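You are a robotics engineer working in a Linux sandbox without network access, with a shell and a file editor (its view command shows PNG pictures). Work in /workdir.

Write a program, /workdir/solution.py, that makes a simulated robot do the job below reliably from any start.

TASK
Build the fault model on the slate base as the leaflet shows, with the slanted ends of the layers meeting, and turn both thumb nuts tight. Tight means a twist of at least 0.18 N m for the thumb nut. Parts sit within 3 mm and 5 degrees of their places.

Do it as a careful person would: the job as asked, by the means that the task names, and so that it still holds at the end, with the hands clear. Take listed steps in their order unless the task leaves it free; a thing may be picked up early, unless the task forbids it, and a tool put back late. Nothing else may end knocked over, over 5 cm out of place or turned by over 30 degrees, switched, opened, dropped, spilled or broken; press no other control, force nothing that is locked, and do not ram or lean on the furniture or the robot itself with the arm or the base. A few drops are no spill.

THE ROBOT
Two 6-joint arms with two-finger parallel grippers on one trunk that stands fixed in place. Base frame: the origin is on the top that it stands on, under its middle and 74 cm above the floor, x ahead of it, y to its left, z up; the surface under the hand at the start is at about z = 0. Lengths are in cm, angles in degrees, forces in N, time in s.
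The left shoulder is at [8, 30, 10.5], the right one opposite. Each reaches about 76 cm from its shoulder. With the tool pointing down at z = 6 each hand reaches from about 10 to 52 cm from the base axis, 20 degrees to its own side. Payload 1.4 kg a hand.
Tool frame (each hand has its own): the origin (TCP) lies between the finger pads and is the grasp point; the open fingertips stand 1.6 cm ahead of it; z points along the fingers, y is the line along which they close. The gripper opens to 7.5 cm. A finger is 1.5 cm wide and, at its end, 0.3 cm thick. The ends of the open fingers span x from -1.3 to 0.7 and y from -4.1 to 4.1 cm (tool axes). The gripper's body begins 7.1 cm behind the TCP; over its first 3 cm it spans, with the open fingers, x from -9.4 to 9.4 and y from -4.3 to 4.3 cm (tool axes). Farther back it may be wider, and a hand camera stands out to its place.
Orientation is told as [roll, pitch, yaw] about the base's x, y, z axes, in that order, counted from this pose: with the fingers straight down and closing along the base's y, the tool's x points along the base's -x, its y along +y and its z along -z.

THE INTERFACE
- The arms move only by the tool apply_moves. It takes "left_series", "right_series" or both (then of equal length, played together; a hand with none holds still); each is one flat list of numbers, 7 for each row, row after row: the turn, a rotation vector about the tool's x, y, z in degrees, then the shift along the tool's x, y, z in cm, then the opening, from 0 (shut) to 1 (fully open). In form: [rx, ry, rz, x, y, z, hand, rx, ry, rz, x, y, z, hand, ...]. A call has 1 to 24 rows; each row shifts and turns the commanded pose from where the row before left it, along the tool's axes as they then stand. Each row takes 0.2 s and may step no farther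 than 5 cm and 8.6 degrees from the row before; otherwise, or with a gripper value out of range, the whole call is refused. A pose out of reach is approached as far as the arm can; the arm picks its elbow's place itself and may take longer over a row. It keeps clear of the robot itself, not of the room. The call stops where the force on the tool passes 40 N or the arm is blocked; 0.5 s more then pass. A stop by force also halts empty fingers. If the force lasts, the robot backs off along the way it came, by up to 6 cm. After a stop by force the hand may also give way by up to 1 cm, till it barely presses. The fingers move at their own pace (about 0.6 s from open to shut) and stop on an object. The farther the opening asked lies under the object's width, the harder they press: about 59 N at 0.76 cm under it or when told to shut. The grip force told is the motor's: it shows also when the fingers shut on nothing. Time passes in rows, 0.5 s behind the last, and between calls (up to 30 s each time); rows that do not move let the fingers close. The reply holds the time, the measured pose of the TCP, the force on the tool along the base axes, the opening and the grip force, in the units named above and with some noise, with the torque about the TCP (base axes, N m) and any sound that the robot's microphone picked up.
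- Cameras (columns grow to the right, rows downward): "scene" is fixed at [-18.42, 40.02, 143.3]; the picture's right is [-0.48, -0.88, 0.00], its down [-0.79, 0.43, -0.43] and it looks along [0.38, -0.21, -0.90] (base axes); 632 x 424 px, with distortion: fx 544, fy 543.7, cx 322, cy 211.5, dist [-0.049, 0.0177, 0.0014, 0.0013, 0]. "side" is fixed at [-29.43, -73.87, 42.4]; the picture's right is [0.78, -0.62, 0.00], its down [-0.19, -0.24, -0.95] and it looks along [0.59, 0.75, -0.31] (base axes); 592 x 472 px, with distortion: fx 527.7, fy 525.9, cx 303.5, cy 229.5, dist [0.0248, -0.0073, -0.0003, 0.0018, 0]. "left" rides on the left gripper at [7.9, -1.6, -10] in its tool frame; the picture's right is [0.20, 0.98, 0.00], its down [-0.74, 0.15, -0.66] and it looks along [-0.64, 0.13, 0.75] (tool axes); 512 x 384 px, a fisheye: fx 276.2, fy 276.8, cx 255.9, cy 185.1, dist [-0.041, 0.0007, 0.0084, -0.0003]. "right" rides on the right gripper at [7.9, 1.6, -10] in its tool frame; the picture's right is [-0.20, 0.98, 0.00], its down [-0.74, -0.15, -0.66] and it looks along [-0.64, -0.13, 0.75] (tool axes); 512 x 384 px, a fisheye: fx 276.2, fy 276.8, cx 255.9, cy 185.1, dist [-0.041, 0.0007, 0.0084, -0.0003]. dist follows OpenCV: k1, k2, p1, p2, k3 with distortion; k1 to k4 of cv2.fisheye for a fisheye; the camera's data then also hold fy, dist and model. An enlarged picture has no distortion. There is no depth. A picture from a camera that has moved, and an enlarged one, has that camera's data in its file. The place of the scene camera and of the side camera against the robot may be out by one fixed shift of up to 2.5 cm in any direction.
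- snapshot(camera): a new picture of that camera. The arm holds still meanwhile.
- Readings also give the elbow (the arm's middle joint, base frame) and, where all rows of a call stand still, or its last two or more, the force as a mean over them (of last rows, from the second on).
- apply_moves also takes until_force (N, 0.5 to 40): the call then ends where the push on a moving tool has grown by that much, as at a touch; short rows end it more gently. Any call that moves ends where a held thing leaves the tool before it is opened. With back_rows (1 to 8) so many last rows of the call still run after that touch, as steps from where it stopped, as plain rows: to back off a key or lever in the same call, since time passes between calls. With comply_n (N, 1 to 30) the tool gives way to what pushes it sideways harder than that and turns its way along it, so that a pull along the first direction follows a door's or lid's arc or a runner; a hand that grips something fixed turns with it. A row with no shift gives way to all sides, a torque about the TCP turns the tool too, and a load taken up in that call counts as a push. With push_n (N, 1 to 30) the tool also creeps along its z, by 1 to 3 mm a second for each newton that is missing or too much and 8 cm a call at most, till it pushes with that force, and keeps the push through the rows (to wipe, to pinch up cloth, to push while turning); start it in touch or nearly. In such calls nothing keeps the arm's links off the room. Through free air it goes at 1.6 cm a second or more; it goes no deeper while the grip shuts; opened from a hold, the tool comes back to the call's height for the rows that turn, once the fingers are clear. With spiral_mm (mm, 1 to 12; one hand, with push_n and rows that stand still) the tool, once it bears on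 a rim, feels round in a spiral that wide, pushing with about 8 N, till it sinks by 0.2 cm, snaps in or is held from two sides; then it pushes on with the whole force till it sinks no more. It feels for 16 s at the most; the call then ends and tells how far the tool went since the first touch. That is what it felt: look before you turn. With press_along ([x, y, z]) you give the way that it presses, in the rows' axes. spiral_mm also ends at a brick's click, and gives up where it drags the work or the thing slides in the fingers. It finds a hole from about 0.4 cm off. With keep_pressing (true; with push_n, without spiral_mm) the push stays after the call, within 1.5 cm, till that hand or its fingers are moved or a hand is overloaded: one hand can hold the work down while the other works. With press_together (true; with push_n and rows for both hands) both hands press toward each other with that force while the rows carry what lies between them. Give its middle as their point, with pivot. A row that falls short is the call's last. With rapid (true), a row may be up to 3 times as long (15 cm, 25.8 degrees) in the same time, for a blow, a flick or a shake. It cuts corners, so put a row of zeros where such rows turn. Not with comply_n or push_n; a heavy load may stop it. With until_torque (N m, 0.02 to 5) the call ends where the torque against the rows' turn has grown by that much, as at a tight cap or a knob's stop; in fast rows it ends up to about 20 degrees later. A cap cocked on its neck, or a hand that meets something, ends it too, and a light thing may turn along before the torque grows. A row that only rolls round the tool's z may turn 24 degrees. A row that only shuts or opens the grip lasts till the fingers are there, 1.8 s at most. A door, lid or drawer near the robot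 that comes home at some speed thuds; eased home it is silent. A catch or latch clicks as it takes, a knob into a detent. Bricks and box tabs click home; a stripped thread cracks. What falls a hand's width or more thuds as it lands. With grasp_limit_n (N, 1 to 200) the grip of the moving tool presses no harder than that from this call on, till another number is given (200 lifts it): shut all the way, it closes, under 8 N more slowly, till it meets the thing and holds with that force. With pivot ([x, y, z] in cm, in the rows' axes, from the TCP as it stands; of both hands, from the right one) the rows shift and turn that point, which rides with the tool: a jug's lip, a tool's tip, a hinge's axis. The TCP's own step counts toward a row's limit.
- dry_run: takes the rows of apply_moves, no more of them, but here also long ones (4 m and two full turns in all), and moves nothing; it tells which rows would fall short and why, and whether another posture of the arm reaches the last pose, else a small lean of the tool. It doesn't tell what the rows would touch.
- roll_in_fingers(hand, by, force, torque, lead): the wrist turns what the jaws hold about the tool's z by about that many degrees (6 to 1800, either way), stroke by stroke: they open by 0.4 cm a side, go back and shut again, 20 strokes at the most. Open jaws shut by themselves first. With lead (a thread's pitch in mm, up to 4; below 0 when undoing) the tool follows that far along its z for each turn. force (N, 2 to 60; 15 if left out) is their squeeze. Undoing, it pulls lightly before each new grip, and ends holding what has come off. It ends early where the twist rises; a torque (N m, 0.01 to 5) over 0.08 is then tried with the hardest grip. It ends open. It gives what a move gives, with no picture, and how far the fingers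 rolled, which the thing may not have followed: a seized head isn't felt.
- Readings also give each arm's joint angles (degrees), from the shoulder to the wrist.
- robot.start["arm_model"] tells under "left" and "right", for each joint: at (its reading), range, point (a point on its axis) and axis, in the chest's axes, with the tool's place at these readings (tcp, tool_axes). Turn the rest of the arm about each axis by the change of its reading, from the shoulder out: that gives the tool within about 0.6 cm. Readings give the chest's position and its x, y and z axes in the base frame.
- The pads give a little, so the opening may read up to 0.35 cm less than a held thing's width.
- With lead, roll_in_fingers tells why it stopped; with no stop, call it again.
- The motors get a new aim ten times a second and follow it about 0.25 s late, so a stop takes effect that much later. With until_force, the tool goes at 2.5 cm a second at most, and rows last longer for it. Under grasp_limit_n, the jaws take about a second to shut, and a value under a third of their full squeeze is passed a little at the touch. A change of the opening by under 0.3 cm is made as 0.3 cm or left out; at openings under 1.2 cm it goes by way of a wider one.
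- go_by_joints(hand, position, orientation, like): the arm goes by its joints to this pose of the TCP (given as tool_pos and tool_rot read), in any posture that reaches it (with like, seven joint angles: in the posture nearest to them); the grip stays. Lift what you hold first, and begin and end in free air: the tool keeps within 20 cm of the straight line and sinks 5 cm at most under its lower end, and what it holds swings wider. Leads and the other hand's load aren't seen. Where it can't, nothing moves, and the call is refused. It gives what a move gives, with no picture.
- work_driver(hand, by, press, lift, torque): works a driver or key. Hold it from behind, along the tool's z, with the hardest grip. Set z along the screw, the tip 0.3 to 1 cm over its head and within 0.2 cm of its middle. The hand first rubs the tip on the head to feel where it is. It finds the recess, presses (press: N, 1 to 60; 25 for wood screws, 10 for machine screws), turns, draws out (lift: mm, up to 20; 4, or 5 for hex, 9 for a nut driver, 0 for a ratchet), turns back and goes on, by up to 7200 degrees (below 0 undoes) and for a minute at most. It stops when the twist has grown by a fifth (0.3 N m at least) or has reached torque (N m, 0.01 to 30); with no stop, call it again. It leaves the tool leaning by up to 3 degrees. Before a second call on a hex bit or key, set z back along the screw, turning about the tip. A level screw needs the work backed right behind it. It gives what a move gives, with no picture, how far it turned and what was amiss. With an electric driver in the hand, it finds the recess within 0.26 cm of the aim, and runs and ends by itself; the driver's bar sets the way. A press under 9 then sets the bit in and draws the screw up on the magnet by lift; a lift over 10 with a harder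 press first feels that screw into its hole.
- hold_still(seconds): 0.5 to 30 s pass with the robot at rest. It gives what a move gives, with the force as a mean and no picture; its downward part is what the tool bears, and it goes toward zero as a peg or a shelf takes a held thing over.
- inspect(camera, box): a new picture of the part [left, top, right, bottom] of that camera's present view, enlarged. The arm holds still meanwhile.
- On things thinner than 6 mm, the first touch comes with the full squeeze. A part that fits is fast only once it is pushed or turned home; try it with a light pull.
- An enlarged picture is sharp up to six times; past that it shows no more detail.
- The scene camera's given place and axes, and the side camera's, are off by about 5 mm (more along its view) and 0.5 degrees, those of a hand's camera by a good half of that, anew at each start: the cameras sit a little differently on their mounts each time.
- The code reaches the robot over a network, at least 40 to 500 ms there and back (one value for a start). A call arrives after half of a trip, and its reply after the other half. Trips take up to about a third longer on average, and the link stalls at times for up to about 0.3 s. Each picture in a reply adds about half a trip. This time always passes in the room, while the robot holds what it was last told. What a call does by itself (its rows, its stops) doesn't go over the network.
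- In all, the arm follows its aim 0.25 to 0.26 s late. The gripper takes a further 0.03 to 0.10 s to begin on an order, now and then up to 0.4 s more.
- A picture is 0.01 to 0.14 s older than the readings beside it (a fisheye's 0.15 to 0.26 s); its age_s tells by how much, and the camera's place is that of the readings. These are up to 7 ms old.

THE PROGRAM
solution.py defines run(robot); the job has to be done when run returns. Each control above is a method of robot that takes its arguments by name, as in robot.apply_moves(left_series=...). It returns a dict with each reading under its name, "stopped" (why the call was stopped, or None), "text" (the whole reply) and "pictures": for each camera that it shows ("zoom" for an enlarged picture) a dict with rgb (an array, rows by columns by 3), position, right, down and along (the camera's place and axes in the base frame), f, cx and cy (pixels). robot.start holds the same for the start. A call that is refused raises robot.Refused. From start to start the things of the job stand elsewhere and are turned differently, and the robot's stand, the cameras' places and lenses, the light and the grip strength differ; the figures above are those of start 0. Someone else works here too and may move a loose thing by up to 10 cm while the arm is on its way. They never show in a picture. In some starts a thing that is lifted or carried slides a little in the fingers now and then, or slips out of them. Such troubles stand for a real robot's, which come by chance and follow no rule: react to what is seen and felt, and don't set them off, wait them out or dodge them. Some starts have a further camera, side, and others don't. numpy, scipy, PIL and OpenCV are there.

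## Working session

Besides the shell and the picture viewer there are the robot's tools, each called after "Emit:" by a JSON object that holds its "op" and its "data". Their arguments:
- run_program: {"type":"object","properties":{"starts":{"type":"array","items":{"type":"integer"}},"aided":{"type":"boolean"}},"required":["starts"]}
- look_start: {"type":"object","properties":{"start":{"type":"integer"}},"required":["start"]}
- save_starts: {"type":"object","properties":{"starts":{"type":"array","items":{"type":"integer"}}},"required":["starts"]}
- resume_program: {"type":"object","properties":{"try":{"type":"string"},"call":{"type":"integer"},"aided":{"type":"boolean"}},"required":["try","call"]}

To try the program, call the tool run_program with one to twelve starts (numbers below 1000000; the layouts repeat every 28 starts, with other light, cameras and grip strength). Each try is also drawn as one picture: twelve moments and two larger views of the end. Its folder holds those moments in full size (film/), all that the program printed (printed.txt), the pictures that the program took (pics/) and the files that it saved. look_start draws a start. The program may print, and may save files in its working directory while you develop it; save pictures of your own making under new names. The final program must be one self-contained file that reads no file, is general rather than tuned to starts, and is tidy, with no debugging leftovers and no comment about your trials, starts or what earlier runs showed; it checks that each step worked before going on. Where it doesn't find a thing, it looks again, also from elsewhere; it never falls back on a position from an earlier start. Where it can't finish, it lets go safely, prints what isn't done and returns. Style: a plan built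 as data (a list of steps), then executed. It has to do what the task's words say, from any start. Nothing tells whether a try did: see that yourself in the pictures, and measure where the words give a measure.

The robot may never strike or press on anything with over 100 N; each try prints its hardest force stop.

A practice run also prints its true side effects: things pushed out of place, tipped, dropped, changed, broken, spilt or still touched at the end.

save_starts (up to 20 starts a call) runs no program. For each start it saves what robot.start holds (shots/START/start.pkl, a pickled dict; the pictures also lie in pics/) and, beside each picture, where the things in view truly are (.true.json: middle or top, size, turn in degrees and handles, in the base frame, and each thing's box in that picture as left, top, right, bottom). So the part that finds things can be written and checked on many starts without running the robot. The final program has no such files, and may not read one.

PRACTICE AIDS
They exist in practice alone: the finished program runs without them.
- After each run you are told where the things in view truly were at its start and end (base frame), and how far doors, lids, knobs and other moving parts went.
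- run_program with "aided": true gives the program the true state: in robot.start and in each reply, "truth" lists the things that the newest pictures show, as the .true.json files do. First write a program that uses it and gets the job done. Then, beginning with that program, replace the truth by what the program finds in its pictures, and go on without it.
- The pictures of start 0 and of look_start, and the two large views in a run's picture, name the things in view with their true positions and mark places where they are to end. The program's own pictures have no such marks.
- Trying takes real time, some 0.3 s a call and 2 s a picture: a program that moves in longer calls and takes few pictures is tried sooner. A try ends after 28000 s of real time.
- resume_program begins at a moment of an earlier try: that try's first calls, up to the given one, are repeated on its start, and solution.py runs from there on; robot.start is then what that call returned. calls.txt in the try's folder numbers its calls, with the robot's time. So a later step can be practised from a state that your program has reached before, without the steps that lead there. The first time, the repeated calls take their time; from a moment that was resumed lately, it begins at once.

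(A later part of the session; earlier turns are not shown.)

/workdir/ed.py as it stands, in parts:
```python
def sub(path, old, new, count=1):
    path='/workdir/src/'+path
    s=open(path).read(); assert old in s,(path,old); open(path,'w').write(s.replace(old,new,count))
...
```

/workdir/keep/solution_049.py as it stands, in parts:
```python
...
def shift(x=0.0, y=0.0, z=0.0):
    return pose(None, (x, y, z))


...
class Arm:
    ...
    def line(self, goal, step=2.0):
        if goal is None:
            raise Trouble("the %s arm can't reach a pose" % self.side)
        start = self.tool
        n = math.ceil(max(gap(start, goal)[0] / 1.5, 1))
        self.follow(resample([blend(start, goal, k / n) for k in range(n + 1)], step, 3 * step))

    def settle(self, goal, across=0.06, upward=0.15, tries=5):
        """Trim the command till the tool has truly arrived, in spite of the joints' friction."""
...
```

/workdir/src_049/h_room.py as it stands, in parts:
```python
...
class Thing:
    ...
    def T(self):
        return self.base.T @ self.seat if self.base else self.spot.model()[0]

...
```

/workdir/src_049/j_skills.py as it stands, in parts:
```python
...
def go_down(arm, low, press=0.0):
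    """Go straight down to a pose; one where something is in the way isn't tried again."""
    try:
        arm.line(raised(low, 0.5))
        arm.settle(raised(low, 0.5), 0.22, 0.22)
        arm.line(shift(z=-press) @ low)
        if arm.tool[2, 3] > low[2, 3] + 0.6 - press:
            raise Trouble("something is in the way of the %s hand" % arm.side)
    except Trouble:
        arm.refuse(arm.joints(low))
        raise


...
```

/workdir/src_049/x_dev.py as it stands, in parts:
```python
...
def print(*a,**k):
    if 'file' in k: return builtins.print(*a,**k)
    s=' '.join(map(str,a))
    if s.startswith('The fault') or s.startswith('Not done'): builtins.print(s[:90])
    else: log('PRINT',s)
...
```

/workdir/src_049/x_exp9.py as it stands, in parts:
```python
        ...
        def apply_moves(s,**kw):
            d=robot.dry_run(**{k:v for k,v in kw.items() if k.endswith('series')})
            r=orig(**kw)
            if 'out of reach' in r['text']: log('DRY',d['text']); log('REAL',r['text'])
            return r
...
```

View /tmp/m.png

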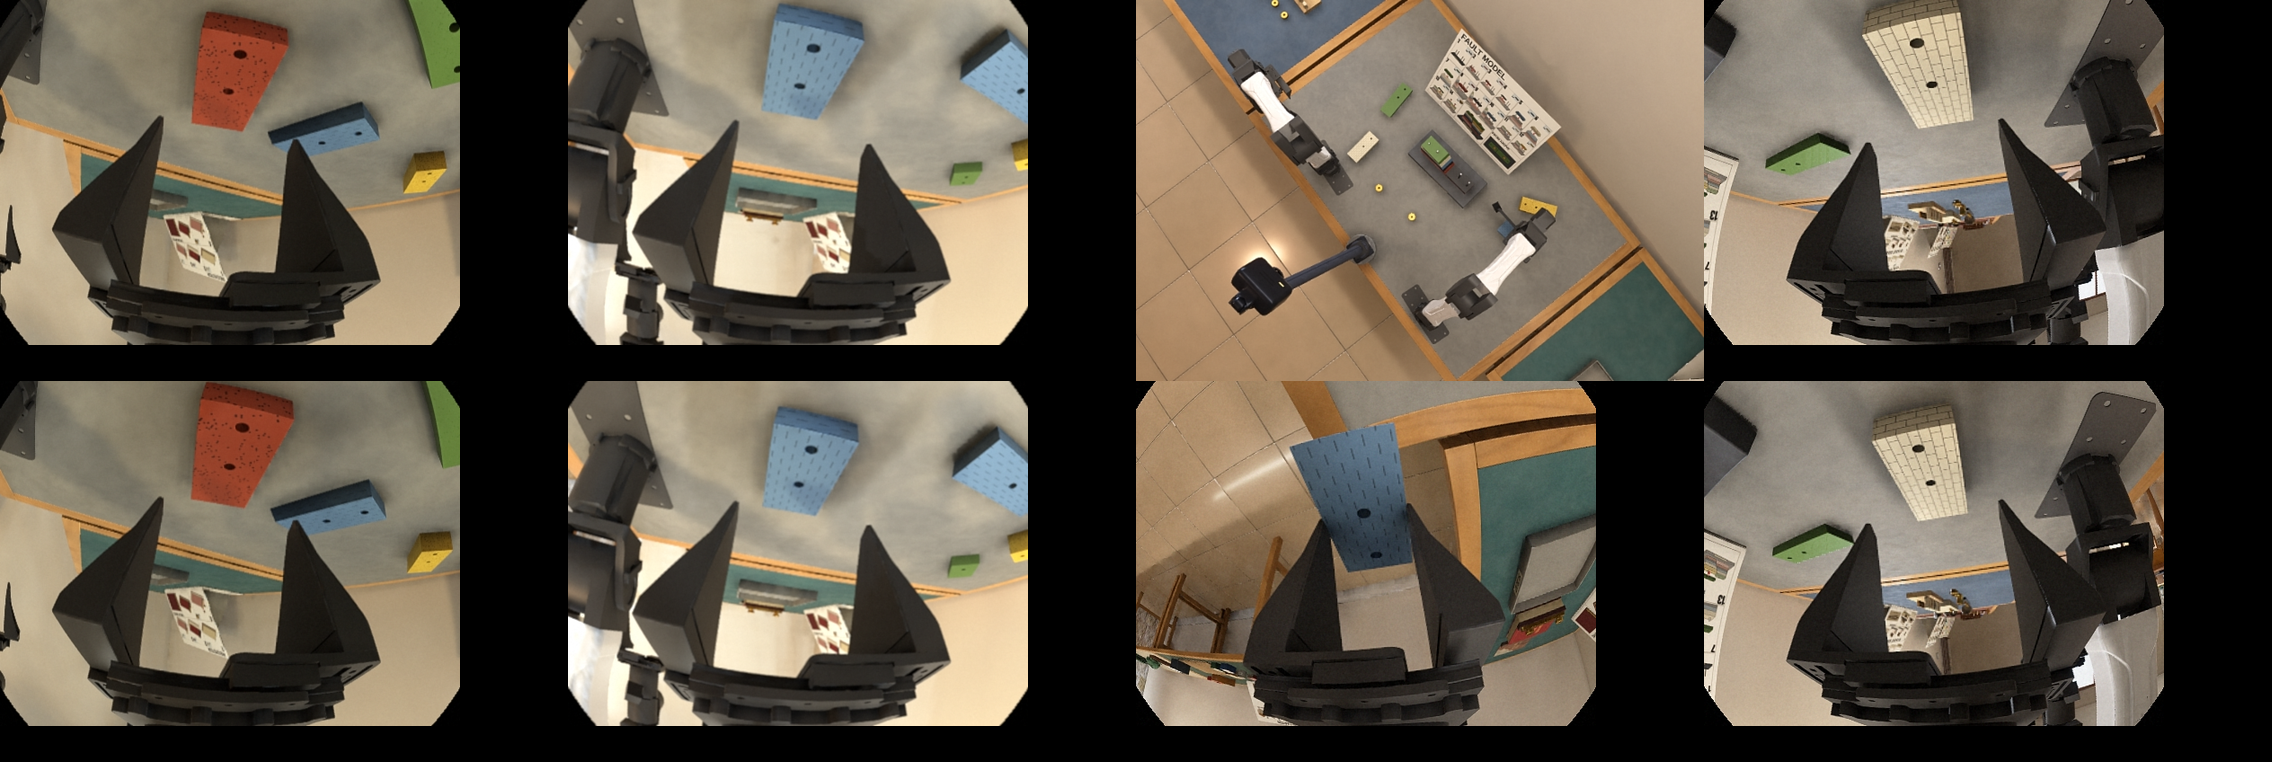

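```bash
cd /workdir && for r in 042 045 046 048 049; do echo "== $r: $(ls -d runs/${r}_* | wc -l) runs"; cat runs/${r}_*/printed.txt | grep "^Trouble" | sed 's/^[^:]*: //; s/\(left\|right\) //g; s/\(pink\|red\|black\|blue\|cream\|yellow\|green\) //g; s/; the commanded.*//' | sort | uniq -c | sort -rn; done; grep -B6 "TROUBLE.*in the way" runs/04[256]_*/log.txt | cut -c1-220 | head -60
```

```text
== 042: 12 runs
     46 there is no place to put the layer down
     17 the hand is held up
      9 the layer is not as it seemed
      6 the arm was stopped: stopped in row 4 (hand): the held thing the tool
      2 the place for the layer is no longer free
      2 the layer lies badly in the fingers
      1 the nut doesn't go onto its rod
      1 the arm was stopped: stopped in row 8 (hand): the held thing the tool
      1 the arm was stopped: stopped in row 6 (hand): the held thing the tool
      1 the arm was stopped: stopped in row 24 (hand): the held thing the tool
      1 the arm was stopped: stopped in row 12 (hand): the held thing the tool
      1 the arm was stopped: stopped in row 11 (hand): the held thing the tool
== 045: 12 runs
== 046: 8 runs
== 048: 12 runs
     11 not found: layer
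      6 the layer is not as it seemed
      4 the arm was stopped: stopped in row 4 (hand): the held thing the tool
      3 the layer can't be made out
      2 something is in the way of the hand
      1 the layer lies badly in the fingers
      1 the hand is held up
      1 the base is not where it was
      1 the arm was stopped: stopped in row 1 (hand): the held thing the tool
== 049: 12 runs
      8 the layer is not as it seemed
      7 the arm was stopped: stopped in row 4 (hand): the held thing the tool
      4 something is in the way of the hand
      2 the layer lies badly in the fingers
      2 the arm was stopped: stopped in row 21 (hand): the held thing the tool
      1 the arm was stopped: stopped in row 7 (hand): the held thing the tool
      1 the arm was stopped: stopped in row 6 (hand): the held thing the tool
      1 the arm was stopped: stopped in row 15 (hand): the held thing the tool
      1 the arm was stopped: out of reach
runs/045_start209/log.txt-      round 0.90 0.64
runs/045_start209/log.txt-      twin 0.97 0.75
runs/045_start209/log.txt-      fit 40 left left green layer 0.81 88
runs/045_start209/log.txt-      fit 40 left right red layer 0.9 142
runs/045_start209/log.txt-      fit 40 left right blue layer 0.8 47
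runs/045_start209/log.txt-PRINT Trouble with the step to put the left red layer on its rods: something is in the way of the left hand
runs/045_start209/log.txt:TROUBLE 232.2 something is in the way of the left hand
--
runs/045_start214/log.txt-      round 0.94 0.54
runs/045_start214/log.txt-      twin 1.00 0.70
runs/045_start214/log.txt-      fit 68 right right red layer 0.97 63
runs/045_start214/log.txt-      fit 68 right right blue layer 0.89 31
runs/045_start214/log.txt-      fit 68 right right yellow layer 0.97 80
runs/045_start214/log.txt-PRINT Trouble with the step to put the left green layer on its rods: something is in the way of the right hand
runs/045_start214/log.txt:TROUBLE 727.5 something is in the way of the right hand
--
runs/045_start218/log.txt-   !! 1428.1 left None ['stops so far: 1, the hardest at 40 N']
runs/045_start218/log.txt-   !! 1429.0 left None ['stops so far: 1, the hardest at 40 N']
runs/045_start218/log.txt-   !! 1430.0 left None ['stops so far: 1, the hardest at 40 N']
runs/045_start218/log.txt-   !! 1430.9 left None ['stops so far: 1, the hardest at 40 N']
runs/045_start218/log.txt-   !! 1431.8 left None ['stops so far: 1, the hardest at 40 N']
runs/045_start218/log.txt-PRINT Trouble with the step to screw the right thumb nut tight: something is in the way of the left hand
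runs/045_start218/log.txt:TROUBLE 1431.8 something is in the way of the left hand
--
runs/046_start222/log.txt-   in hand [-0.21  0.04  0.21 -0.15 -0.04  0.08] opening 4.57
runs/046_start222/log.txt-   release raised by 0.0
runs/046_start222/log.txt-      fit 37 right slate base 0.83 225
runs/046_start222/log.txt-      fit 37 right right black layer 0.91 95
runs/046_start222/log.txt-      fit 37 right right green layer 0.94 28
runs/046_start222/log.txt-PRINT Trouble with the step to put the left pink layer on its rods: something is in the way of the right hand
runs/046_start222/log.txt:TROUBLE 174.4 something is in the way of the right hand
--
runs/046_start222/log.txt-   miss right [-0.34 -0.06 -1.36] [ 42.73 -27.36   2.71] [   6.63   25.63    1.26  -21.38  -20.19 -110.84] [   6.55   26.37    3.39  -23.44  -19.95 -110.9 ] [2.4, 0.9, 6.6]
runs/046_start222/log.txt-   miss right [-0.32 -0.07 -1.33] [ 42.73 -27.36   2.71] [   6.56   25.11    2.06  -22.2   -20.17 -110.79] [   6.52   26.23    5.26  -25.18  -19.96 -110.87] [2.3, 1.2, 10.7]
runs/046_start222/log.txt-   miss right [-0.28 -0.   -1.43] [ 42.73 -27.36   2.71] [   6.43   24.02    3.4   -23.48  -20.12 -110.71] [   6.48   25.68    6.07  -25.46  -19.96 -110.83] [3.7, 1.0, 10.0]
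runs/046_start222/log.txt-   miss right [-0.26 -0.   -1.42] [ 42.73 -27.36   2.71] [   6.5    23.79    3.74  -23.81  -20.1  -110.7 ] [   6.51   25.33    6.59  -25.61  -19.96 -110.86] [1.3, -0.5, 10.2]
runs/046_start222/log.txt-   miss right [-0.26 -0.   -1.42] [ 42.73 -27.36   2.71] [   6.5    23.79    3.74  -23.81  -20.1  -110.7 ] [   6.5    25.33    6.59  -25.62  -19.96 -110.85] [1.9, 0.7, 9.4]
runs/046_start222/log.txt-PRINT Trouble with the step to put the right yellow layer on its rods: something is in the way of the right hand
runs/046_start222/log.txt:TROUBLE 1394.9 something is in the way of the right hand
```

```bash
cd /workdir && cat > solution.py <<'E'
import numpy as np
from scipy.spatial.transform import Rotation as R
def run(robot):
    r=robot.start
    def show(r): print(r['time_s'],r['left_tool_pos'],r['left_force'],r['left_joint angles'])
    show(r)
    M=R.from_euler('xyz',r['left_tool_rot'],degrees=True).as_matrix()@np.diag([-1,1,-1.])
    for k in range(6):
        d=M.T@np.array([0,0,-0.2])
        r=robot.apply_moves(left_series=[0,0,0,*map(float,d),r['left_opening']/7.5]); show(r)
E
python3 -c "import solution"
```

```text
(no output)
```

Emit:
{"op": "resume_program", "data": {"try": "049_start264", "call": 162, "aided": true}}

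```text
start 264: the program ran to its end; ended at 253 s after 6 calls; force stops 0; side effects: none; picture: runs/050_start264/film.png
truly, at the start (base frame, cm): slate base middle [38.9, 6.8, 6.7], turned -89.0 degrees; pink layer middle [36.3, 33.6, 1.2], turned -85.0 degrees; red layer middle [24.4, -39.0, 0.8], turned 41.0 degrees; black layer middle [60.0, 43.9, 0.7], turned -56.0 degrees; blue layer middle [34.4, -25.6, 0.8], turned -91.0 degrees; cream layer middle [18.7, 43.0, 1.0], turned -42.0 degrees; green layer middle [27.3, -11.8, 0.7], turned 178.0 degrees; red layer middle [24.3, 12.9, 0.8], turned 102.0 degrees; black layer middle [46.3, 43.5, 0.7], turned 111.0 degrees; blue layer middle [13.1, -11.6, 0.8], turned 129.0 degrees; cream layer middle [25.0, 27.2, 1.0], turned -69.0 degrees; yellow layer middle [53.1, -17.9, 1.2], turned 161.0 degrees; green layer middle [7.4, 13.3, 0.7], turned 46.0 degrees; thumb nut middle [42.7, 29.8, 0.7], turned 20.0 degrees; thumb nut middle [27.1, -1.5, 0.7], turned 87.0 degrees; leaflet middle [64.5, 12.3, 13.3], turned -83.0 degrees
truly, at the end (base frame, cm): slate base middle [38.9, 6.8, 6.7], turned -89.0 degrees; pink layer middle [38.7, 10.9, 3.4], turned -89.0 degrees; red layer middle [23.8, -27.1, 0.8], turned -59.0 degrees; black layer middle [60.0, 43.9, 0.7], turned -56.0 degrees; blue layer middle [34.4, -25.6, 0.8], turned -91.0 degrees; cream layer middle [18.7, 43.0, 1.0], turned -42.0 degrees; green layer middle [27.3, -11.8, 0.7], turned 178.0 degrees; red layer middle [24.3, 12.9, 0.8], turned 102.0 degrees; black layer middle [46.3, 43.5, 0.7], turned 111.0 degrees; blue layer middle [13.1, -11.6, 0.8], turned 129.0 degrees; cream layer middle [25.0, 27.2, 1.0], turned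 -69.0 degrees; yellow layer middle [53.1, -17.9, 1.2], turned 161.0 degrees; green layer middle [7.4, 13.3, 0.7], turned 46.0 degrees; thumb nut middle [42.7, 29.8, 0.7], turned 20.0 degrees; thumb nut middle [27.1, -1.5, 0.7], turned 87.0 degrees
248.2 [23.08, -23.83, 2.9] [0.0, 0.9, -0.5] [73.4, 56.6, 0.0, 44.5, 51.5, 96.3, 10.7]
249.0 [23.12, -23.85, 2.92] [-2.5, 5.4, -0.7] [73.4, 56.6, 0.0, 44.4, 51.5, 96.2, 10.7]
249.8 [23.02, -23.91, 2.92] [-0.6, 2.7, 0.4] [73.5, 56.6, 0.0, 44.4, 51.4, 96.3, 10.8]
250.6 [23.06, -24.01, 2.98] [0.0, 0.8, 0.6] [73.5, 56.6, 0.0, 44.5, 51.1, 96.3, 10.7]
251.4 [23.09, -24.02, 2.76] [0.5, -0.7, 0.5] [73.5, 56.5, 0.0, 45.0, 50.5, 96.3, 10.7]
252.2 [23.05, -23.9, 2.34] [-0.7, -1.5, -0.1] [73.5, 56.5, 0.0, 46.0, 49.9, 96.3, 10.7]
253.0 [23.08, -23.91, 2.16] [0.8, -4.5, 0.4] [73.4, 56.4, 0.0, 46.6, 49.3, 96.3, 10.7]
```

```bash
cd /workdir && python3 - <<'E'
from ed import *
sub('j_skills.py','''        arm.line(shift(z=-press) @ low)
''','''        arm.line(shift(z=-press) @ low)
        arm.settle(shift(z=-press) @ low, 1.0, 0.6, 3)
''')
E
python3 final.py && python3 -c "import solution; print('ok')" && diff solution.py keep/solution_049.py; python3 plan_test.py 24; cp -r src src_051; cp solution.py keep/solution_051.py; md5sum solution.py; sed -n 1,30p solution.py; grep -n "#" solution.py | cut -c1-150
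```

```text
undefined set() 
unused {None, '_'} 
long [] 2749
ok
2116d2115
<         arm.settle(shift(z=-press) @ low, 1.0, 0.6, 3)
24 20 25.2 1734 []
97bbbecd5acf7545c4405cb1e73171d5  solution.py
"""Build the fault model on the slate base and turn both thumb nuts tight.

Things are found by their colours and measured by their outlines. Each arm is calibrated against the base, and every
part is measured in the fingers before it goes onto its rods. make_plan lists the steps; run carries them out.
"""

import cmath
import copy
import functools
import itertools
import math

import numpy as np
import cv2
from scipy import ndimage
from scipy.spatial import ConvexHull
from scipy.spatial.distance import cdist
from scipy.spatial.transform import Rotation

# ---------------------------------------------------------------- geometry
# A pose is a 4 x 4 matrix, in cm.

DOWN = np.diag([-1.0, 1.0, -1.0])
UP = np.array([0.0, 0.0, 1.0])


def pose(R=None, p=(0, 0, 0)):
    T = np.eye(4)
    if R is not None:
        T[:3, :3] = R
20:# ---------------------------------------------------------------- geometry
21:# A pose is a 4 x 4 matrix, in cm.
165:# ---------------------------------------------------------------- cameras
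227:# ---------------------------------------------------------------- the kit
228:# The base's frame lies on the table under its middle, x along the rods, the label toward -y.
229:# A layer's frame lies on its underside at the inner hole, x toward its square end.
533:# ---------------------------------------------------------------- fitting outlines to pictures
763:# ---------------------------------------------------------------- the robot's shape
853:# ---------------------------------------------------------------- what is not known exactly
854:# The cameras' places, the arms' true joint angles and the places of the things are estimated
855:# together from all sightings. The table's top is z = 0.
1046:# ---------------------------------------------------------------- moving an arm
1106:    # What the arm can reach
1184:    # Finding a way
1276:    # Moving
1380:# ---------------------------------------------------------------- what the robot knows of the room
1469:    # Pictures
1593:# ---------------------------------------------------------------- finding things
1595:# Colours against that of the table's top, as logarithms: brightness, red over green, green over blue.
1960:# ---------------------------------------------------------------- getting to know the arms
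2042:# ---------------------------------------------------------------- taking and putting down
2375:# ---------------------------------------------------------------- putting a layer on its rods
2492:# ---------------------------------------------------------------- the thumb nuts
2644:# ---------------------------------------------------------------- the job
```

Emit:
{"op": "run_program", "data": {"starts": [270,271,272,273,274,275,276,277,278,280,281,282]}}

```text
start 270: the program ran to its end; ended at 1665 s after 987 calls; force stops 0; side effects: none; picture: runs/051_start270/film.png
truly, at the start (base frame, cm): slate base middle [35.1, -15.4, 6.7], turned -90.0 degrees; pink layer middle [16.6, 16.1, 1.2], turned 85.0 degrees; red layer middle [6.3, -46.5, 0.8], turned 81.0 degrees; black layer middle [35.3, 18.8, 0.7], turned 162.0 degrees; blue layer middle [24.3, -42.2, 0.8], turned 155.0 degrees; cream layer middle [36.4, 29.3, 1.0], turned 146.0 degrees; green layer middle [38.9, -36.2, 0.7], turned -117.0 degrees; red layer middle [43.8, -47.2, 0.8], turned -14.0 degrees; black layer middle [52.2, 17.5, 0.7], turned 162.0 degrees; blue layer middle [35.9, -57.3, 0.8], turned 24.0 degrees; cream layer middle [14.4, -4.4, 1.0], turned -113.0 degrees; yellow layer middle [20.0, -26.9, 1.2], turned 104.0 degrees; green layer middle [38.0, 6.6, 0.7], turned 142.0 degrees; thumb nut middle [24.6, -7.2, 0.7], turned -23.0 degrees; thumb nut middle [35.2, -44.5, 0.7], turned -71.0 degrees; plaster spine middle [31.7, 63.6, 3.0], turned -90.0 degrees
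truly, at the end (base frame, cm): slate base middle [35.1, -15.4, 6.7], turned -90.0 degrees; pink layer middle [35.1, -11.4, 3.4], turned -89.0 degrees; red layer middle [35.1, -10.7, 5.4], turned -90.0 degrees; black layer middle [35.1, -10.4, 6.8], turned -90.0 degrees; blue layer middle [35.0, -10.1, 8.3], turned -90.0 degrees; cream layer middle [35.1, -9.7, 10.1], turned -90.0 degrees; green layer middle [35.0, -9.2, 11.7], turned -90.0 degrees; red layer middle [35.0, -21.5, 3.0], turned -90.0 degrees; black layer middle [35.1, -21.3, 4.4], turned -90.0 degrees; blue layer middle [35.0, -20.8, 5.9], turned -90.0 degrees; cream layer middle [35.1, -20.5, 7.7], turned -90.0 degrees; yellow layer middle [35.0, -19.8, 9.9], turned -90.0 degrees; green layer middle [35.1, -19.6, 11.7], turned -90.0 degrees; thumb nut middle [35.0, -10.2, 13.1], turned -32.0 degrees; thumb nut middle [35.1, -20.6, 13.1], turned 14.0 degrees; plaster spine middle [31.7, 63.6, 3.0], turned -90.0 degrees
Trouble with the step to put the left pink layer on its rods: the left pink layer is not as it seemed
The fault model is built and both thumb nuts are tight.

start 271: the program ran to its end; ended at 1591 s after 909 calls; force stops 0; side effects: none; picture: runs/051_start271/film.png
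truly, at the start (base frame, cm): slate base middle [36.8, -3.1, 6.7], turned -85.0 degrees; pink layer middle [29.1, 20.2, 1.2], turned -94.0 degrees; red layer middle [18.9, -45.5, 0.8], turned -103.0 degrees; black layer middle [50.5, 29.8, 0.7], turned 99.0 degrees; blue layer middle [23.3, -32.1, 0.8], turned -163.0 degrees; cream layer middle [40.3, 48.1, 1.0], turned -48.0 degrees; green layer middle [42.7, -27.9, 0.7], turned 113.0 degrees; red layer middle [21.2, -5.8, 0.8], turned -76.0 degrees; black layer middle [52.1, 45.6, 0.7], turned -52.0 degrees; blue layer middle [57.0, -33.6, 0.8], turned -113.0 degrees; cream layer middle [18.2, 24.4, 1.0], turned -85.0 degrees; yellow layer middle [40.1, -41.2, 1.2], turned -75.0 degrees; green layer middle [41.8, 23.3, 0.7], turned -96.0 degrees; thumb nut middle [25.9, -14.8, 0.7], turned -174.0 degrees; thumb nut middle [49.3, 7.4, 0.7], turned -7.0 degrees; leaflet middle [63.7, -0.4, 13.3], turned -90.0 degrees
truly, at the end (base frame, cm): slate base middle [36.7, -3.0, 6.7], turned -85.0 degrees; pink layer middle [36.4, 1.0, 3.4], turned -85.0 degrees; red layer middle [36.3, 1.7, 5.4], turned -85.0 degrees; black layer middle [36.3, 2.0, 6.8], turned -86.0 degrees; blue layer middle [36.3, 2.3, 8.3], turned -85.0 degrees; cream layer middle [36.3, 2.7, 10.1], turned -85.0 degrees; green layer middle [36.2, 3.1, 11.7], turned -84.0 degrees; red layer middle [37.3, -9.1, 3.0], turned -85.0 degrees; black layer middle [37.2, -8.9, 4.4], turned -86.0 degrees; blue layer middle [37.3, -8.5, 5.9], turned -86.0 degrees; cream layer middle [37.1, -8.1, 7.7], turned -85.0 degrees; yellow layer middle [37.0, -7.5, 9.9], turned -85.0 degrees; green layer middle [37.1, -7.2, 11.7], turned -85.0 degrees; thumb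 nut middle [36.3, 2.1, 13.1], turned -173.0 degrees; thumb nut middle [37.2, -8.2, 13.1], turned 11.0 degrees; plaster spine middle [35.3, 79.4, 3.0], turned -91.0 degrees
The fault model is built and both thumb nuts are tight.

start 272: the program ran to its end; ended at 1620 s after 976 calls; force stops 0; side effects: none; picture: runs/051_start272/film.png
truly, at the start (base frame, cm): slate base middle [34.0, 9.9, 6.7], turned -87.0 degrees; pink layer middle [19.3, 25.0, 1.2], turned 102.0 degrees; red layer middle [20.0, -25.8, 0.8], turned 157.0 degrees; black layer middle [19.0, 42.0, 0.7], turned 118.0 degrees; blue layer middle [17.6, -4.6, 0.8], turned 166.0 degrees; cream layer middle [17.1, 57.7, 1.0], turned 137.0 degrees; green layer middle [54.6, -33.1, 0.7], turned 6.0 degrees; red layer middle [63.2, -23.3, 0.8], turned -63.0 degrees; black layer middle [36.0, 50.6, 0.7], turned -125.0 degrees; blue layer middle [25.6, -38.5, 0.8], turned 108.0 degrees; cream layer middle [38.3, 28.1, 1.0], turned 172.0 degrees; yellow layer middle [45.5, -11.2, 1.2], turned -92.0 degrees; green layer middle [58.9, 42.2, 0.7], turned 176.0 degrees; thumb nut middle [21.9, 4.2, 0.7], turned -157.0 degrees; thumb nut middle [50.4, 19.5, 0.7], turned -102.0 degrees; leaflet middle [64.2, 8.6, 13.3], turned -91.0 degrees
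truly, at the end (base frame, cm): slate base middle [34.0, 9.8, 6.7], turned -87.0 degrees; pink layer middle [33.7, 14.0, 3.4], turned -87.0 degrees; red layer middle [33.7, 14.5, 5.4], turned -87.0 degrees; black layer middle [33.8, 14.9, 6.8], turned -87.0 degrees; blue layer middle [33.7, 15.2, 8.3], turned -87.0 degrees; cream layer middle [33.6, 15.5, 10.1], turned -87.0 degrees; green layer middle [33.7, 16.0, 11.7], turned -85.0 degrees; red layer middle [34.3, 3.7, 3.0], turned -87.0 degrees; black layer middle [34.4, 4.1, 4.4], turned -88.0 degrees; blue layer middle [34.4, 4.4, 5.9], turned -87.0 degrees; cream layer middle [34.3, 4.9, 7.7], turned -86.0 degrees; yellow layer middle [34.3, 5.4, 9.9], turned -86.0 degrees; green layer middle [34.3, 5.7, 11.7], turned -87.0 degrees; thumb nut middle [33.7, 15.0, 13.1], turned -124.0 degrees; thumb nut middle [34.3, 4.7, 13.1], turned -132.0 degrees
Trouble with the step to put the right red layer on its rods: the right arm was stopped: stopped in row 4 (right hand): the held thing left the tool; the commanded pose is now the measured one
The right red layer has left the fingers.
Trouble with the step to put the right blue layer on its rods: the right arm was stopped: stopped in row 4 (right hand): the held thing left the tool; the commanded pose is now the measured one
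The right blue layer has left the fingers.
The fault model is built and both thumb nuts are tight.

start 273: the program ran to its end; ended at 1562 s after 983 calls; force stops 0; side effects: none; picture: runs/051_start273/film.png
truly, at the start (base frame, cm): slate base middle [40.3, -11.6, 6.7], turned 106.0 degrees; pink layer middle [28.5, 13.4, 1.2], turned 64.0 degrees; red layer middle [49.9, -53.0, 0.8], turned 22.0 degrees; black layer middle [49.8, 23.0, 0.7], turned 144.0 degrees; blue layer middle [22.6, -10.8, 0.8], turned -7.0 degrees; cream layer middle [16.2, 22.9, 1.0], turned 87.0 degrees; green layer middle [14.7, -44.6, 0.7], turned 162.0 degrees; red layer middle [25.2, -22.5, 0.8], turned -7.0 degrees; black layer middle [33.3, 32.8, 0.7], turned 94.0 degrees; blue layer middle [34.6, -46.8, 0.8], turned -79.0 degrees; cream layer middle [14.4, 8.4, 1.0], turned -28.0 degrees; yellow layer middle [45.3, -40.5, 1.2], turned 95.0 degrees; green layer middle [37.7, 16.4, 0.7], turned -84.0 degrees; thumb nut middle [21.8, -32.3, 0.7], turned 42.0 degrees; thumb nut middle [13.4, -21.3, 0.7], turned 8.0 degrees; leaflet middle [61.5, -8.6, 13.3], turned -83.0 degrees
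truly, at the end (base frame, cm): slate base middle [40.3, -11.6, 6.7], turned 106.0 degrees; pink layer middle [41.5, -15.6, 3.4], turned 105.0 degrees; red layer middle [41.6, -16.0, 5.4], turned 105.0 degrees; black layer middle [41.7, -16.5, 6.8], turned 106.0 degrees; blue layer middle [41.8, -16.7, 8.3], turned 106.0 degrees; cream layer middle [41.9, -17.1, 10.1], turned 106.0 degrees; green layer middle [42.0, -17.5, 11.7], turned 106.0 degrees; red layer middle [38.6, -5.6, 3.0], turned 105.0 degrees; black layer middle [38.8, -6.0, 4.4], turned 106.0 degrees; blue layer middle [38.8, -6.3, 5.9], turned 106.0 degrees; cream layer middle [38.9, -6.7, 7.7], turned 105.0 degrees; yellow layer middle [39.1, -7.3, 9.9], turned 106.0 degrees; green layer middle [39.2, -7.6, 11.7], turned 106.0 degrees; thumb nut middle [38.9, -6.6, 13.1], turned 167.0 degrees; thumb nut middle [41.7, -16.6, 13.1], turned -30.0 degrees; plaster spine middle [23.9, 67.2, 3.0], turned -83.0 degrees
Trouble with the step to put the left red layer on its rods: the left red layer is not as it seemed
The fault model is built and both thumb nuts are tight.

start 274: the program ran to its end; ended at 1603 s after 1175 calls; force stops 0; side effects: none; picture: runs/051_start274/film.png
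truly, at the start (base frame, cm): slate base middle [46.7, -0.1, 6.7], turned 88.0 degrees; pink layer middle [35.6, 15.1, 1.2], turned -95.0 degrees; red layer middle [21.1, -47.0, 0.8], turned -80.0 degrees; black layer middle [36.9, 46.5, 0.7], turned 48.0 degrees; blue layer middle [18.2, -33.4, 0.8], turned 80.0 degrees; cream layer middle [15.5, 17.0, 1.0], turned 160.0 degrees; green layer middle [45.0, -37.5, 0.7], turned -179.0 degrees; red layer middle [11.2, -10.1, 0.8], turned 20.0 degrees; black layer middle [19.4, 29.9, 0.7], turned 153.0 degrees; blue layer middle [33.4, -31.9, 0.8], turned -134.0 degrees; cream layer middle [33.7, 26.1, 1.0], turned -179.0 degrees; yellow layer middle [32.7, -14.9, 1.2], turned 50.0 degrees; green layer middle [52.8, 32.4, 0.7], turned -83.0 degrees; thumb nut middle [44.7, -23.5, 0.7], turned 158.0 degrees; thumb nut middle [23.0, -1.3, 0.7], turned 124.0 degrees; leaflet middle [64.8, -5.0, 13.3], turned -91.0 degrees
truly, at the end (base frame, cm): slate base middle [46.7, -0.1, 6.7], turned 88.0 degrees; pink layer middle [46.5, -4.2, 3.4], turned 89.0 degrees; red layer middle [46.6, -4.8, 5.4], turned 88.0 degrees; black layer middle [46.6, -5.2, 6.8], turned 89.0 degrees; blue layer middle [46.5, -5.5, 8.3], turned 88.0 degrees; cream layer middle [46.6, -5.8, 10.1], turned 89.0 degrees; green layer middle [46.6, -6.3, 11.7], turned 89.0 degrees; red layer middle [46.9, 6.1, 3.0], turned 89.0 degrees; black layer middle [46.8, 5.8, 4.4], turned 88.0 degrees; blue layer middle [46.8, 5.4, 5.9], turned 88.0 degrees; cream layer middle [46.8, 4.9, 7.7], turned 88.0 degrees; yellow layer middle [46.8, 4.3, 9.9], turned 89.0 degrees; green layer middle [46.8, 4.1, 11.7], turned 89.0 degrees; thumb nut middle [46.9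, 5.1, 13.1], turned 171.0 degrees; thumb nut middle [46.6, -5.3, 13.1], turned 89.0 degrees; plaster spine middle [37.8, 78.0, 3.0], turned -91.0 degrees
Trouble with the step to put the left blue layer on its rods: the right arm was stopped: out of reach
The fault model is built and both thumb nuts are tight.

start 275: the program ran to its end; ended at 1483 s after 974 calls; force stops 0; side effects: none; picture: runs/051_start275/film.png
truly, at the start (base frame, cm): slate base middle [35.3, 5.4, 6.7], turned -88.0 degrees; pink layer middle [39.5, 25.6, 1.2], turned -18.0 degrees; red layer middle [23.5, -38.6, 0.8], turned -74.0 degrees; black layer middle [20.9, 50.2, 0.7], turned 172.0 degrees; blue layer middle [25.6, -18.2, 0.8], turned 84.0 degrees; cream layer middle [45.8, 40.7, 1.0], turned 85.0 degrees; green layer middle [36.5, -24.4, 0.7], turned 90.0 degrees; red layer middle [35.1, -13.3, 0.8], turned 0.0 degrees; black layer middle [30.9, 40.5, 0.7], turned 53.0 degrees; blue layer middle [11.2, -9.9, 0.8], turned -108.0 degrees; cream layer middle [15.3, 8.1, 1.0], turned 163.0 degrees; yellow layer middle [55.4, -32.0, 1.2], turned 60.0 degrees; green layer middle [46.0, 9.6, 0.7], turned -82.0 degrees; thumb nut middle [24.6, 11.8, 0.7], turned -44.0 degrees; thumb nut middle [25.2, -4.6, 0.7], turned 33.0 degrees; leaflet middle [61.3, 12.0, 13.3], turned -85.0 degrees
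truly, at the end (base frame, cm): slate base middle [35.3, 5.4, 6.7], turned -88.0 degrees; pink layer middle [35.0, 9.5, 3.4], turned -87.0 degrees; red layer middle [35.1, 10.0, 5.4], turned -87.0 degrees; black layer middle [35.1, 10.4, 6.8], turned -86.0 degrees; blue layer middle [35.0, 10.8, 8.3], turned -88.0 degrees; cream layer middle [35.0, 11.1, 10.1], turned -88.0 degrees; green layer middle [35.0, 11.7, 11.7], turned -88.0 degrees; red layer middle [35.5, -0.7, 3.0], turned -88.0 degrees; black layer middle [35.5, -0.4, 4.4], turned -88.0 degrees; blue layer middle [35.5, 0.0, 5.9], turned -88.0 degrees; cream layer middle [35.5, 0.4, 7.7], turned -88.0 degrees; yellow layer middle [35.5, 1.0, 9.9], turned -88.0 degrees; green layer middle [35.3, 1.4, 11.7], turned -87.0 degrees; thumb nut middle [35.0, 10.6, 13.1], turned -30.0 degrees; thumb nut middle [35.5, 0.2, 13.1], turned 80.0 degrees; plaster spine middle [31.1, 83.2, 3.0], turned -88.0 degrees
Trouble with the step to put the left red layer on its rods: something is in the way of the right hand
Trouble with the step to put the right red layer on its rods: the right arm was stopped: stopped in row 4 (right hand): the held thing left the tool; the commanded pose is now the measured one
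The right red layer has left the fingers.
Trouble with the step to put the right yellow layer on its rods: the right arm was stopped: stopped in row 4 (right hand): the held thing left the tool; the commanded pose is now the measured one
The right yellow layer has left the fingers.
The fault model is built and both thumb nuts are tight.

start 276: the program ran to its end; ended at 1425 s after 858 calls; force stops 0; side effects: none; picture: runs/051_start276/film.png
truly, at the start (base frame, cm): slate base middle [37.1, 5.5, 6.7], turned -95.0 degrees; pink layer middle [46.1, 28.3, 1.2], turned -83.0 degrees; red layer middle [14.4, -0.9, 0.8], turned 93.0 degrees; black layer middle [58.6, 46.2, 0.7], turned -126.0 degrees; blue layer middle [27.0, -19.1, 0.8], turned -55.0 degrees; cream layer middle [18.4, 52.7, 1.0], turned 7.0 degrees; green layer middle [14.6, -15.3, 0.7], turned 15.0 degrees; red layer middle [19.1, -36.3, 0.8], turned -149.0 degrees; black layer middle [38.4, 38.7, 0.7], turned -91.0 degrees; blue layer middle [32.0, -39.9, 0.8], turned 142.0 degrees; cream layer middle [20.8, 15.7, 1.0], turned -141.0 degrees; yellow layer middle [42.0, -26.8, 1.2], turned -111.0 degrees; green layer middle [26.5, 33.8, 0.7], turned -115.0 degrees; thumb nut middle [47.9, 13.5, 0.7], turned 88.0 degrees; thumb nut middle [25.1, 3.5, 0.7], turned 180.0 degrees; leaflet middle [62.7, -0.2, 13.3], turned -94.0 degrees
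truly, at the end (base frame, cm): slate base middle [37.1, 5.6, 6.7], turned -95.0 degrees; pink layer middle [37.6, 9.7, 3.4], turned -95.0 degrees; red layer middle [37.6, 10.3, 5.4], turned -96.0 degrees; black layer middle [37.5, 10.6, 6.8], turned -95.0 degrees; blue layer middle [37.7, 10.9, 8.3], turned -95.0 degrees; cream layer middle [37.7, 11.2, 10.1], turned -95.0 degrees; green layer middle [37.7, 11.7, 11.7], turned -95.0 degrees; red layer middle [36.6, -0.5, 3.0], turned -96.0 degrees; black layer middle [36.5, -0.3, 4.4], turned -94.0 degrees; blue layer middle [36.6, 0.1, 5.9], turned -96.0 degrees; cream layer middle [36.6, 0.6, 7.7], turned -95.0 degrees; yellow layer middle [36.6, 1.2, 9.9], turned -95.0 degrees; green layer middle [36.7, 1.4, 11.7], turned -95.0 degrees; thumb nut middle [36.6, 0.4, 13.1], turned 105.0 degrees; thumb nut middle [37.6, 10.7, 13.1], turned -157.0 degrees
The fault model is built and both thumb nuts are tight.

start 277: the program ran to its end; ended at 1472 s after 909 calls; force stops 0; side effects: none; picture: runs/051_start277/film.png
truly, at the start (base frame, cm): slate base middle [30.3, -6.8, 6.7], turned -83.0 degrees; pink layer middle [22.9, 22.7, 1.2], turned 62.0 degrees; red layer middle [34.2, -41.2, 0.8], turned 20.0 degrees; black layer middle [35.6, 25.4, 0.7], turned -61.0 degrees; blue layer middle [43.7, -55.6, 0.8], turned 53.0 degrees; cream layer middle [5.0, 12.4, 1.0], turned -168.0 degrees; green layer middle [44.5, -24.1, 0.7], turned -69.0 degrees; red layer middle [16.5, -19.7, 0.8], turned 31.0 degrees; black layer middle [52.4, 25.6, 0.7], turned 134.0 degrees; blue layer middle [53.1, -40.4, 0.8], turned -170.0 degrees; cream layer middle [22.0, 39.5, 1.0], turned -139.0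 degrees; yellow layer middle [45.0, -7.8, 1.2], turned -83.0 degrees; green layer middle [14.9, -0.9, 0.7], turned 18.0 degrees; thumb nut middle [25.0, 11.9, 0.7], turned 30.0 degrees; thumb nut middle [43.5, 2.9, 0.7], turned -33.0 degrees; leaflet middle [60.1, -5.9, 13.3], turned -83.0 degrees
truly, at the end (base frame, cm): slate base middle [30.3, -6.7, 6.7], turned -83.0 degrees; pink layer middle [29.8, -2.6, 3.4], turned -83.0 degrees; red layer middle [29.7, -2.0, 5.4], turned -83.0 degrees; black layer middle [29.7, -1.7, 6.8], turned -84.0 degrees; blue layer middle [29.7, -1.4, 8.3], turned -83.0 degrees; cream layer middle [29.7, -1.1, 10.1], turned -83.0 degrees; green layer middle [29.6, -0.5, 11.7], turned -84.0 degrees; red layer middle [31.0, -12.8, 3.0], turned -84.0 degrees; black layer middle [30.9, -12.5, 4.4], turned -83.0 degrees; blue layer middle [31.0, -12.1, 5.9], turned -83.0 degrees; cream layer middle [30.8, -11.6, 7.7], turned -83.0 degrees; yellow layer middle [30.9, -11.0, 9.9], turned -84.0 degrees; green layer middle [30.8, -10.8, 11.7], turned -84.0 degrees; thumb nut middle [29.7, -1.6, 13.1], turned 30.0 degrees; thumb nut middle [30.9, -11.9, 13.1], turned -13.0 degrees; plaster spine middle [22.3, 70.0, 3.0], turned -84.0 degrees
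The fault model is built and both thumb nuts are tight.

start 278: the program ran to its end; ended at 1490 s after 1029 calls; force stops 0; side effects: none; picture: runs/051_start278/film.png
truly, at the start (base frame, cm): slate base middle [34.1, -6.2, 6.7], turned -96.0 degrees; pink layer middle [46.2, -3.9, 1.2], turned 70.0 degrees; red layer middle [15.2, -31.3, 0.8], turned -100.0 degrees; black layer middle [31.6, 43.1, 0.7], turned 45.0 degrees; blue layer middle [23.6, -26.7, 0.8], turned -96.0 degrees; cream layer middle [24.4, 30.8, 1.0], turned -63.0 degrees; green layer middle [46.8, -49.2, 0.7], turned -108.0 degrees; red layer middle [33.2, -33.3, 0.8], turned -78.0 degrees; black layer middle [51.9, 30.7, 0.7], turned -84.0 degrees; blue layer middle [14.0, -48.0, 0.8], turned -64.0 degrees; cream layer middle [17.1, 11.2, 1.0], turned -111.0 degrees; yellow layer middle [42.5, -28.8, 1.2], turned 78.0 degrees; green layer middle [52.2, 19.0, 0.7], turned -4.0 degrees; thumb nut middle [20.0, -0.5, 0.7], turned 9.0 degrees; thumb nut middle [12.2, -19.5, 0.7], turned -87.0 degrees; leaflet middle [60.9, -9.0, 13.3], turned -96.0 degrees
truly, at the end (base frame, cm): slate base middle [34.1, -6.2, 6.7], turned -96.0 degrees; pink layer middle [34.6, -2.2, 3.4], turned -95.0 degrees; red layer middle [34.6, -1.5, 5.4], turned -96.0 degrees; black layer middle [34.6, -1.1, 6.8], turned -96.0 degrees; blue layer middle [34.7, -0.8, 8.3], turned -96.0 degrees; cream layer middle [34.7, -0.5, 10.1], turned -96.0 degrees; green layer middle [34.7, -0.1, 11.7], turned -96.0 degrees; red layer middle [33.5, -12.2, 3.0], turned -96.0 degrees; black layer middle [33.6, -12.1, 4.4], turned -96.0 degrees; blue layer middle [33.6, -11.7, 5.9], turned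 -96.0 degrees; cream layer middle [33.6, -11.1, 7.7], turned -96.0 degrees; yellow layer middle [33.7, -10.7, 9.9], turned -96.0 degrees; green layer middle [33.7, -10.2, 11.7], turned -96.0 degrees; thumb nut middle [33.6, -11.4, 13.1], turned 26.0 degrees; thumb nut middle [34.7, -1.0, 13.1], turned -93.0 degrees; plaster spine middle [41.0, 73.2, 3.0], turned -96.0 degrees
Trouble with the step to put the left red layer on its rods: the left red layer is not as it seemed
The fault model is built and both thumb nuts are tight.

start 280: the program ran to its end; ended at 2147 s after 1193 calls; force stops 0; side effects: none; picture: runs/051_start280/film.png
truly, at the start (base frame, cm): slate base middle [40.8, 9.0, 6.7], turned 100.0 degrees; pink layer middle [50.7, 48.9, 1.2], turned 72.0 degrees; red layer middle [28.9, -35.6, 0.8], turned -102.0 degrees; black layer middle [38.7, 55.0, 0.7], turned 155.0 degrees; blue layer middle [36.5, -14.4, 0.8], turned -37.0 degrees; cream layer middle [26.2, 29.0, 1.0], turned 100.0 degrees; green layer middle [56.9, -27.1, 0.7], turned 99.0 degrees; red layer middle [39.0, -36.7, 0.8], turned -81.0 degrees; black layer middle [27.3, 44.9, 0.7], turned 4.0 degrees; blue layer middle [10.6, -9.2, 0.8], turned -58.0 degrees; cream layer middle [19.7, 3.1, 1.0], turned 88.0 degrees; yellow layer middle [46.3, -15.7, 1.2], turned -91.0 degrees; green layer middle [43.0, 32.6, 0.7], turned 110.0 degrees; thumb nut middle [25.4, 17.1, 0.7], turned -114.0 degrees; thumb nut middle [15.4, -23.0, 0.7], turned -7.0 degrees; leaflet middle [62.7, 7.4, 13.3], turned -94.0 degrees
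truly, at the end (base frame, cm): slate base middle [40.8, 9.0, 6.7], turned 100.0 degrees; pink layer middle [41.5, 5.0, 3.4], turned 100.0 degrees; red layer middle [41.7, 4.4, 5.4], turned 99.0 degrees; black layer middle [41.7, 4.0, 6.8], turned 101.0 degrees; blue layer middle [41.8, 3.8, 8.3], turned 100.0 degrees; cream layer middle [41.8, 3.4, 10.1], turned 100.0 degrees; green layer middle [41.8, 2.9, 11.7], turned 100.0 degrees; red layer middle [39.7, 15.1, 3.0], turned 101.0 degrees; black layer middle [39.7, 14.7, 4.4], turned 100.0 degrees; blue layer middle [39.8, 14.4, 5.9], turned 100.0 degrees; cream layer middle [40.0, 13.9, 7.7], turned 100.0 degrees; yellow layer middle [40.1, 13.3, 9.9], turned 100.0 degrees; green layer middle [40.1, 13.1, 11.7], turned 100.0 degrees; thumb nut middle [41.7, 3.9, 13.1], turned -116.0 degrees; thumb nut middle [39.9, 14.1, 13.1], turned -2.0 degrees
Trouble with the step to put the left black layer on its rods: the left black layer is not as it seemed
Trouble with the step to put the left black layer on its rods: the left black layer is not as it seemed
Trouble with the step to put the left black layer on its rods: the right arm was stopped: stopped in row 4 (right hand): the held thing left the tool; the commanded pose is now the measured one
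The left black layer has left the fingers.
Trouble with the step to put the left black layer on its rods: the right arm was stopped: stopped in row 4 (right hand): the held thing left the tool; the commanded pose is now the measured one
The left black layer has left the fingers.
Trouble with the step to put the right black layer on its rods: the left arm was stopped: stopped in row 4 (left hand): the held thing left the tool; the commanded pose is now the measured one
The right black layer has left the fingers.
Trouble with the step to screw the right thumb nut tight: the left arm was stopped: stopped in row 4 (left hand): the held thing left the tool; the commanded pose is now the measured one
The thumb nut has left the fingers.
The fault model is built and both thumb nuts are tight.

start 281: the program ran to its end; ended at 1521 s after 955 calls; force stops 0; side effects: none; picture: runs/051_start281/film.png
truly, at the start (base frame, cm): slate base middle [39.1, -17.5, 6.7], turned -90.0 degrees; pink layer middle [19.0, -14.1, 1.2], turned 122.0 degrees; red layer middle [18.9, -28.4, 0.8], turned -164.0 degrees; black layer middle [43.7, 25.3, 0.7], turned 101.0 degrees; blue layer middle [24.0, -39.1, 0.8], turned -104.0 degrees; cream layer middle [22.5, 10.1, 1.0], turned -150.0 degrees; green layer middle [22.7, -68.9, 0.7], turned -65.0 degrees; red layer middle [20.4, -56.1, 0.8], turned -69.0 degrees; black layer middle [26.9, 21.8, 0.7], turned 74.0 degrees; blue layer middle [53.6, -50.2, 0.8], turned -108.0 degrees; cream layer middle [52.2, 11.8, 1.0], turned -116.0 degrees; yellow layer middle [40.3, -43.7, 1.2], turned -140.0 degrees; green layer middle [41.9, 8.7, 0.7], turned 106.0 degrees; thumb nut middle [11.5, 11.4, 0.7], turned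 -3.0 degrees; thumb nut middle [10.1, -6.8, 0.7], turned 109.0 degrees; leaflet middle [62.3, -19.9, 13.3], turned -79.0 degrees
truly, at the end (base frame, cm): slate base middle [39.1, -17.5, 6.7], turned -90.0 degrees; pink layer middle [39.0, -13.3, 3.4], turned -90.0 degrees; red layer middle [39.0, -12.7, 5.4], turned -89.0 degrees; black layer middle [39.1, -12.4, 6.8], turned -90.0 degrees; blue layer middle [39.1, -12.1, 8.3], turned -90.0 degrees; cream layer middle [39.1, -11.7, 10.1], turned -90.0 degrees; green layer middle [39.1, -11.2, 11.7], turned -90.0 degrees; red layer middle [39.0, -23.5, 3.0], turned -90.0 degrees; black layer middle [39.1, -23.3, 4.4], turned -89.0 degrees; blue layer middle [39.1, -22.9, 5.9], turned -90.0 degrees; cream layer middle [39.1, -22.4, 7.7], turned -90.0 degrees; yellow layer middle [39.1, -21.9, 9.9], turned -91.0 degrees; green layer middle [39.1, -21.6, 11.7], turned -90.0 degrees; thumb nut middle [39.1, -22.7, 13.1], turned -34.0 degrees; thumb nut middle [39.1, -12.3, 13.1], turned -12.0 degrees; slotted block middle [27.5, 71.0, 0.8], turned -85.0 degrees
Trouble with the step to put the left red layer on its rods: the left red layer is not as it seemed
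The fault model is built and both thumb nuts are tight.

start 282: the program ran to its end; ended at 1556 s after 933 calls; force stops 0; side effects: none; picture: runs/051_start282/film.png
truly, at the start (base frame, cm): slate base middle [33.3, -15.6, 6.7], turned -82.0 degrees; pink layer middle [25.7, 23.4, 1.2], turned -118.0 degrees; red layer middle [38.0, -64.9, 0.8], turned 89.0 degrees; black layer middle [46.3, 20.1, 0.7], turned -177.0 degrees; blue layer middle [16.4, -43.9, 0.8], turned 102.0 degrees; cream layer middle [4.5, 12.2, 1.0], turned 163.0 degrees; green layer middle [46.5, -45.0, 0.7], turned -158.0 degrees; red layer middle [26.3, -38.9, 0.8], turned -39.0 degrees; black layer middle [29.7, 5.7, 0.7], turned 19.0 degrees; blue layer middle [30.5, -50.8, 0.8], turned 25.0 degrees; cream layer middle [19.8, -24.5, 1.0], turned 121.0 degrees; yellow layer middle [47.0, -23.0, 1.2], turned -87.0 degrees; green layer middle [43.6, -8.3, 0.7], turned 93.0 degrees; thumb nut middle [40.3, 5.4, 0.7], turned -160.0 degrees; thumb nut middle [15.5, -9.3, 0.7], turned 177.0 degrees; leaflet middle [61.3, -17.4, 13.3], turned -85.0 degrees
truly, at the end (base frame, cm): slate base middle [33.3, -15.6, 6.7], turned -82.0 degrees; pink layer middle [32.7, -11.5, 3.4], turned -82.0 degrees; red layer middle [32.6, -10.9, 5.4], turned -82.0 degrees; black layer middle [32.6, -10.6, 6.8], turned -82.0 degrees; blue layer middle [32.6, -10.3, 8.3], turned -82.0 degrees; cream layer middle [32.5, -10.0, 10.1], turned -82.0 degrees; green layer middle [32.4, -9.4, 11.7], turned -82.0 degrees; red layer middle [34.2, -21.6, 3.0], turned -82.0 degrees; black layer middle [34.1, -21.3, 4.4], turned -82.0 degrees; blue layer middle [34.1, -21.0, 5.9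], turned -82.0 degrees; cream layer middle [34.0, -20.5, 7.7], turned -81.0 degrees; yellow layer middle [33.9, -20.0, 9.9], turned -82.0 degrees; green layer middle [33.8, -19.7, 11.7], turned -82.0 degrees; thumb nut middle [34.0, -20.8, 13.1], turned -137.0 degrees; thumb nut middle [32.5, -10.5, 13.1], turned 120.0 degrees; plaster spine middle [23.8, 61.2, 3.0], turned -84.0 degrees
The fault model is built and both thumb nuts are tight.
```

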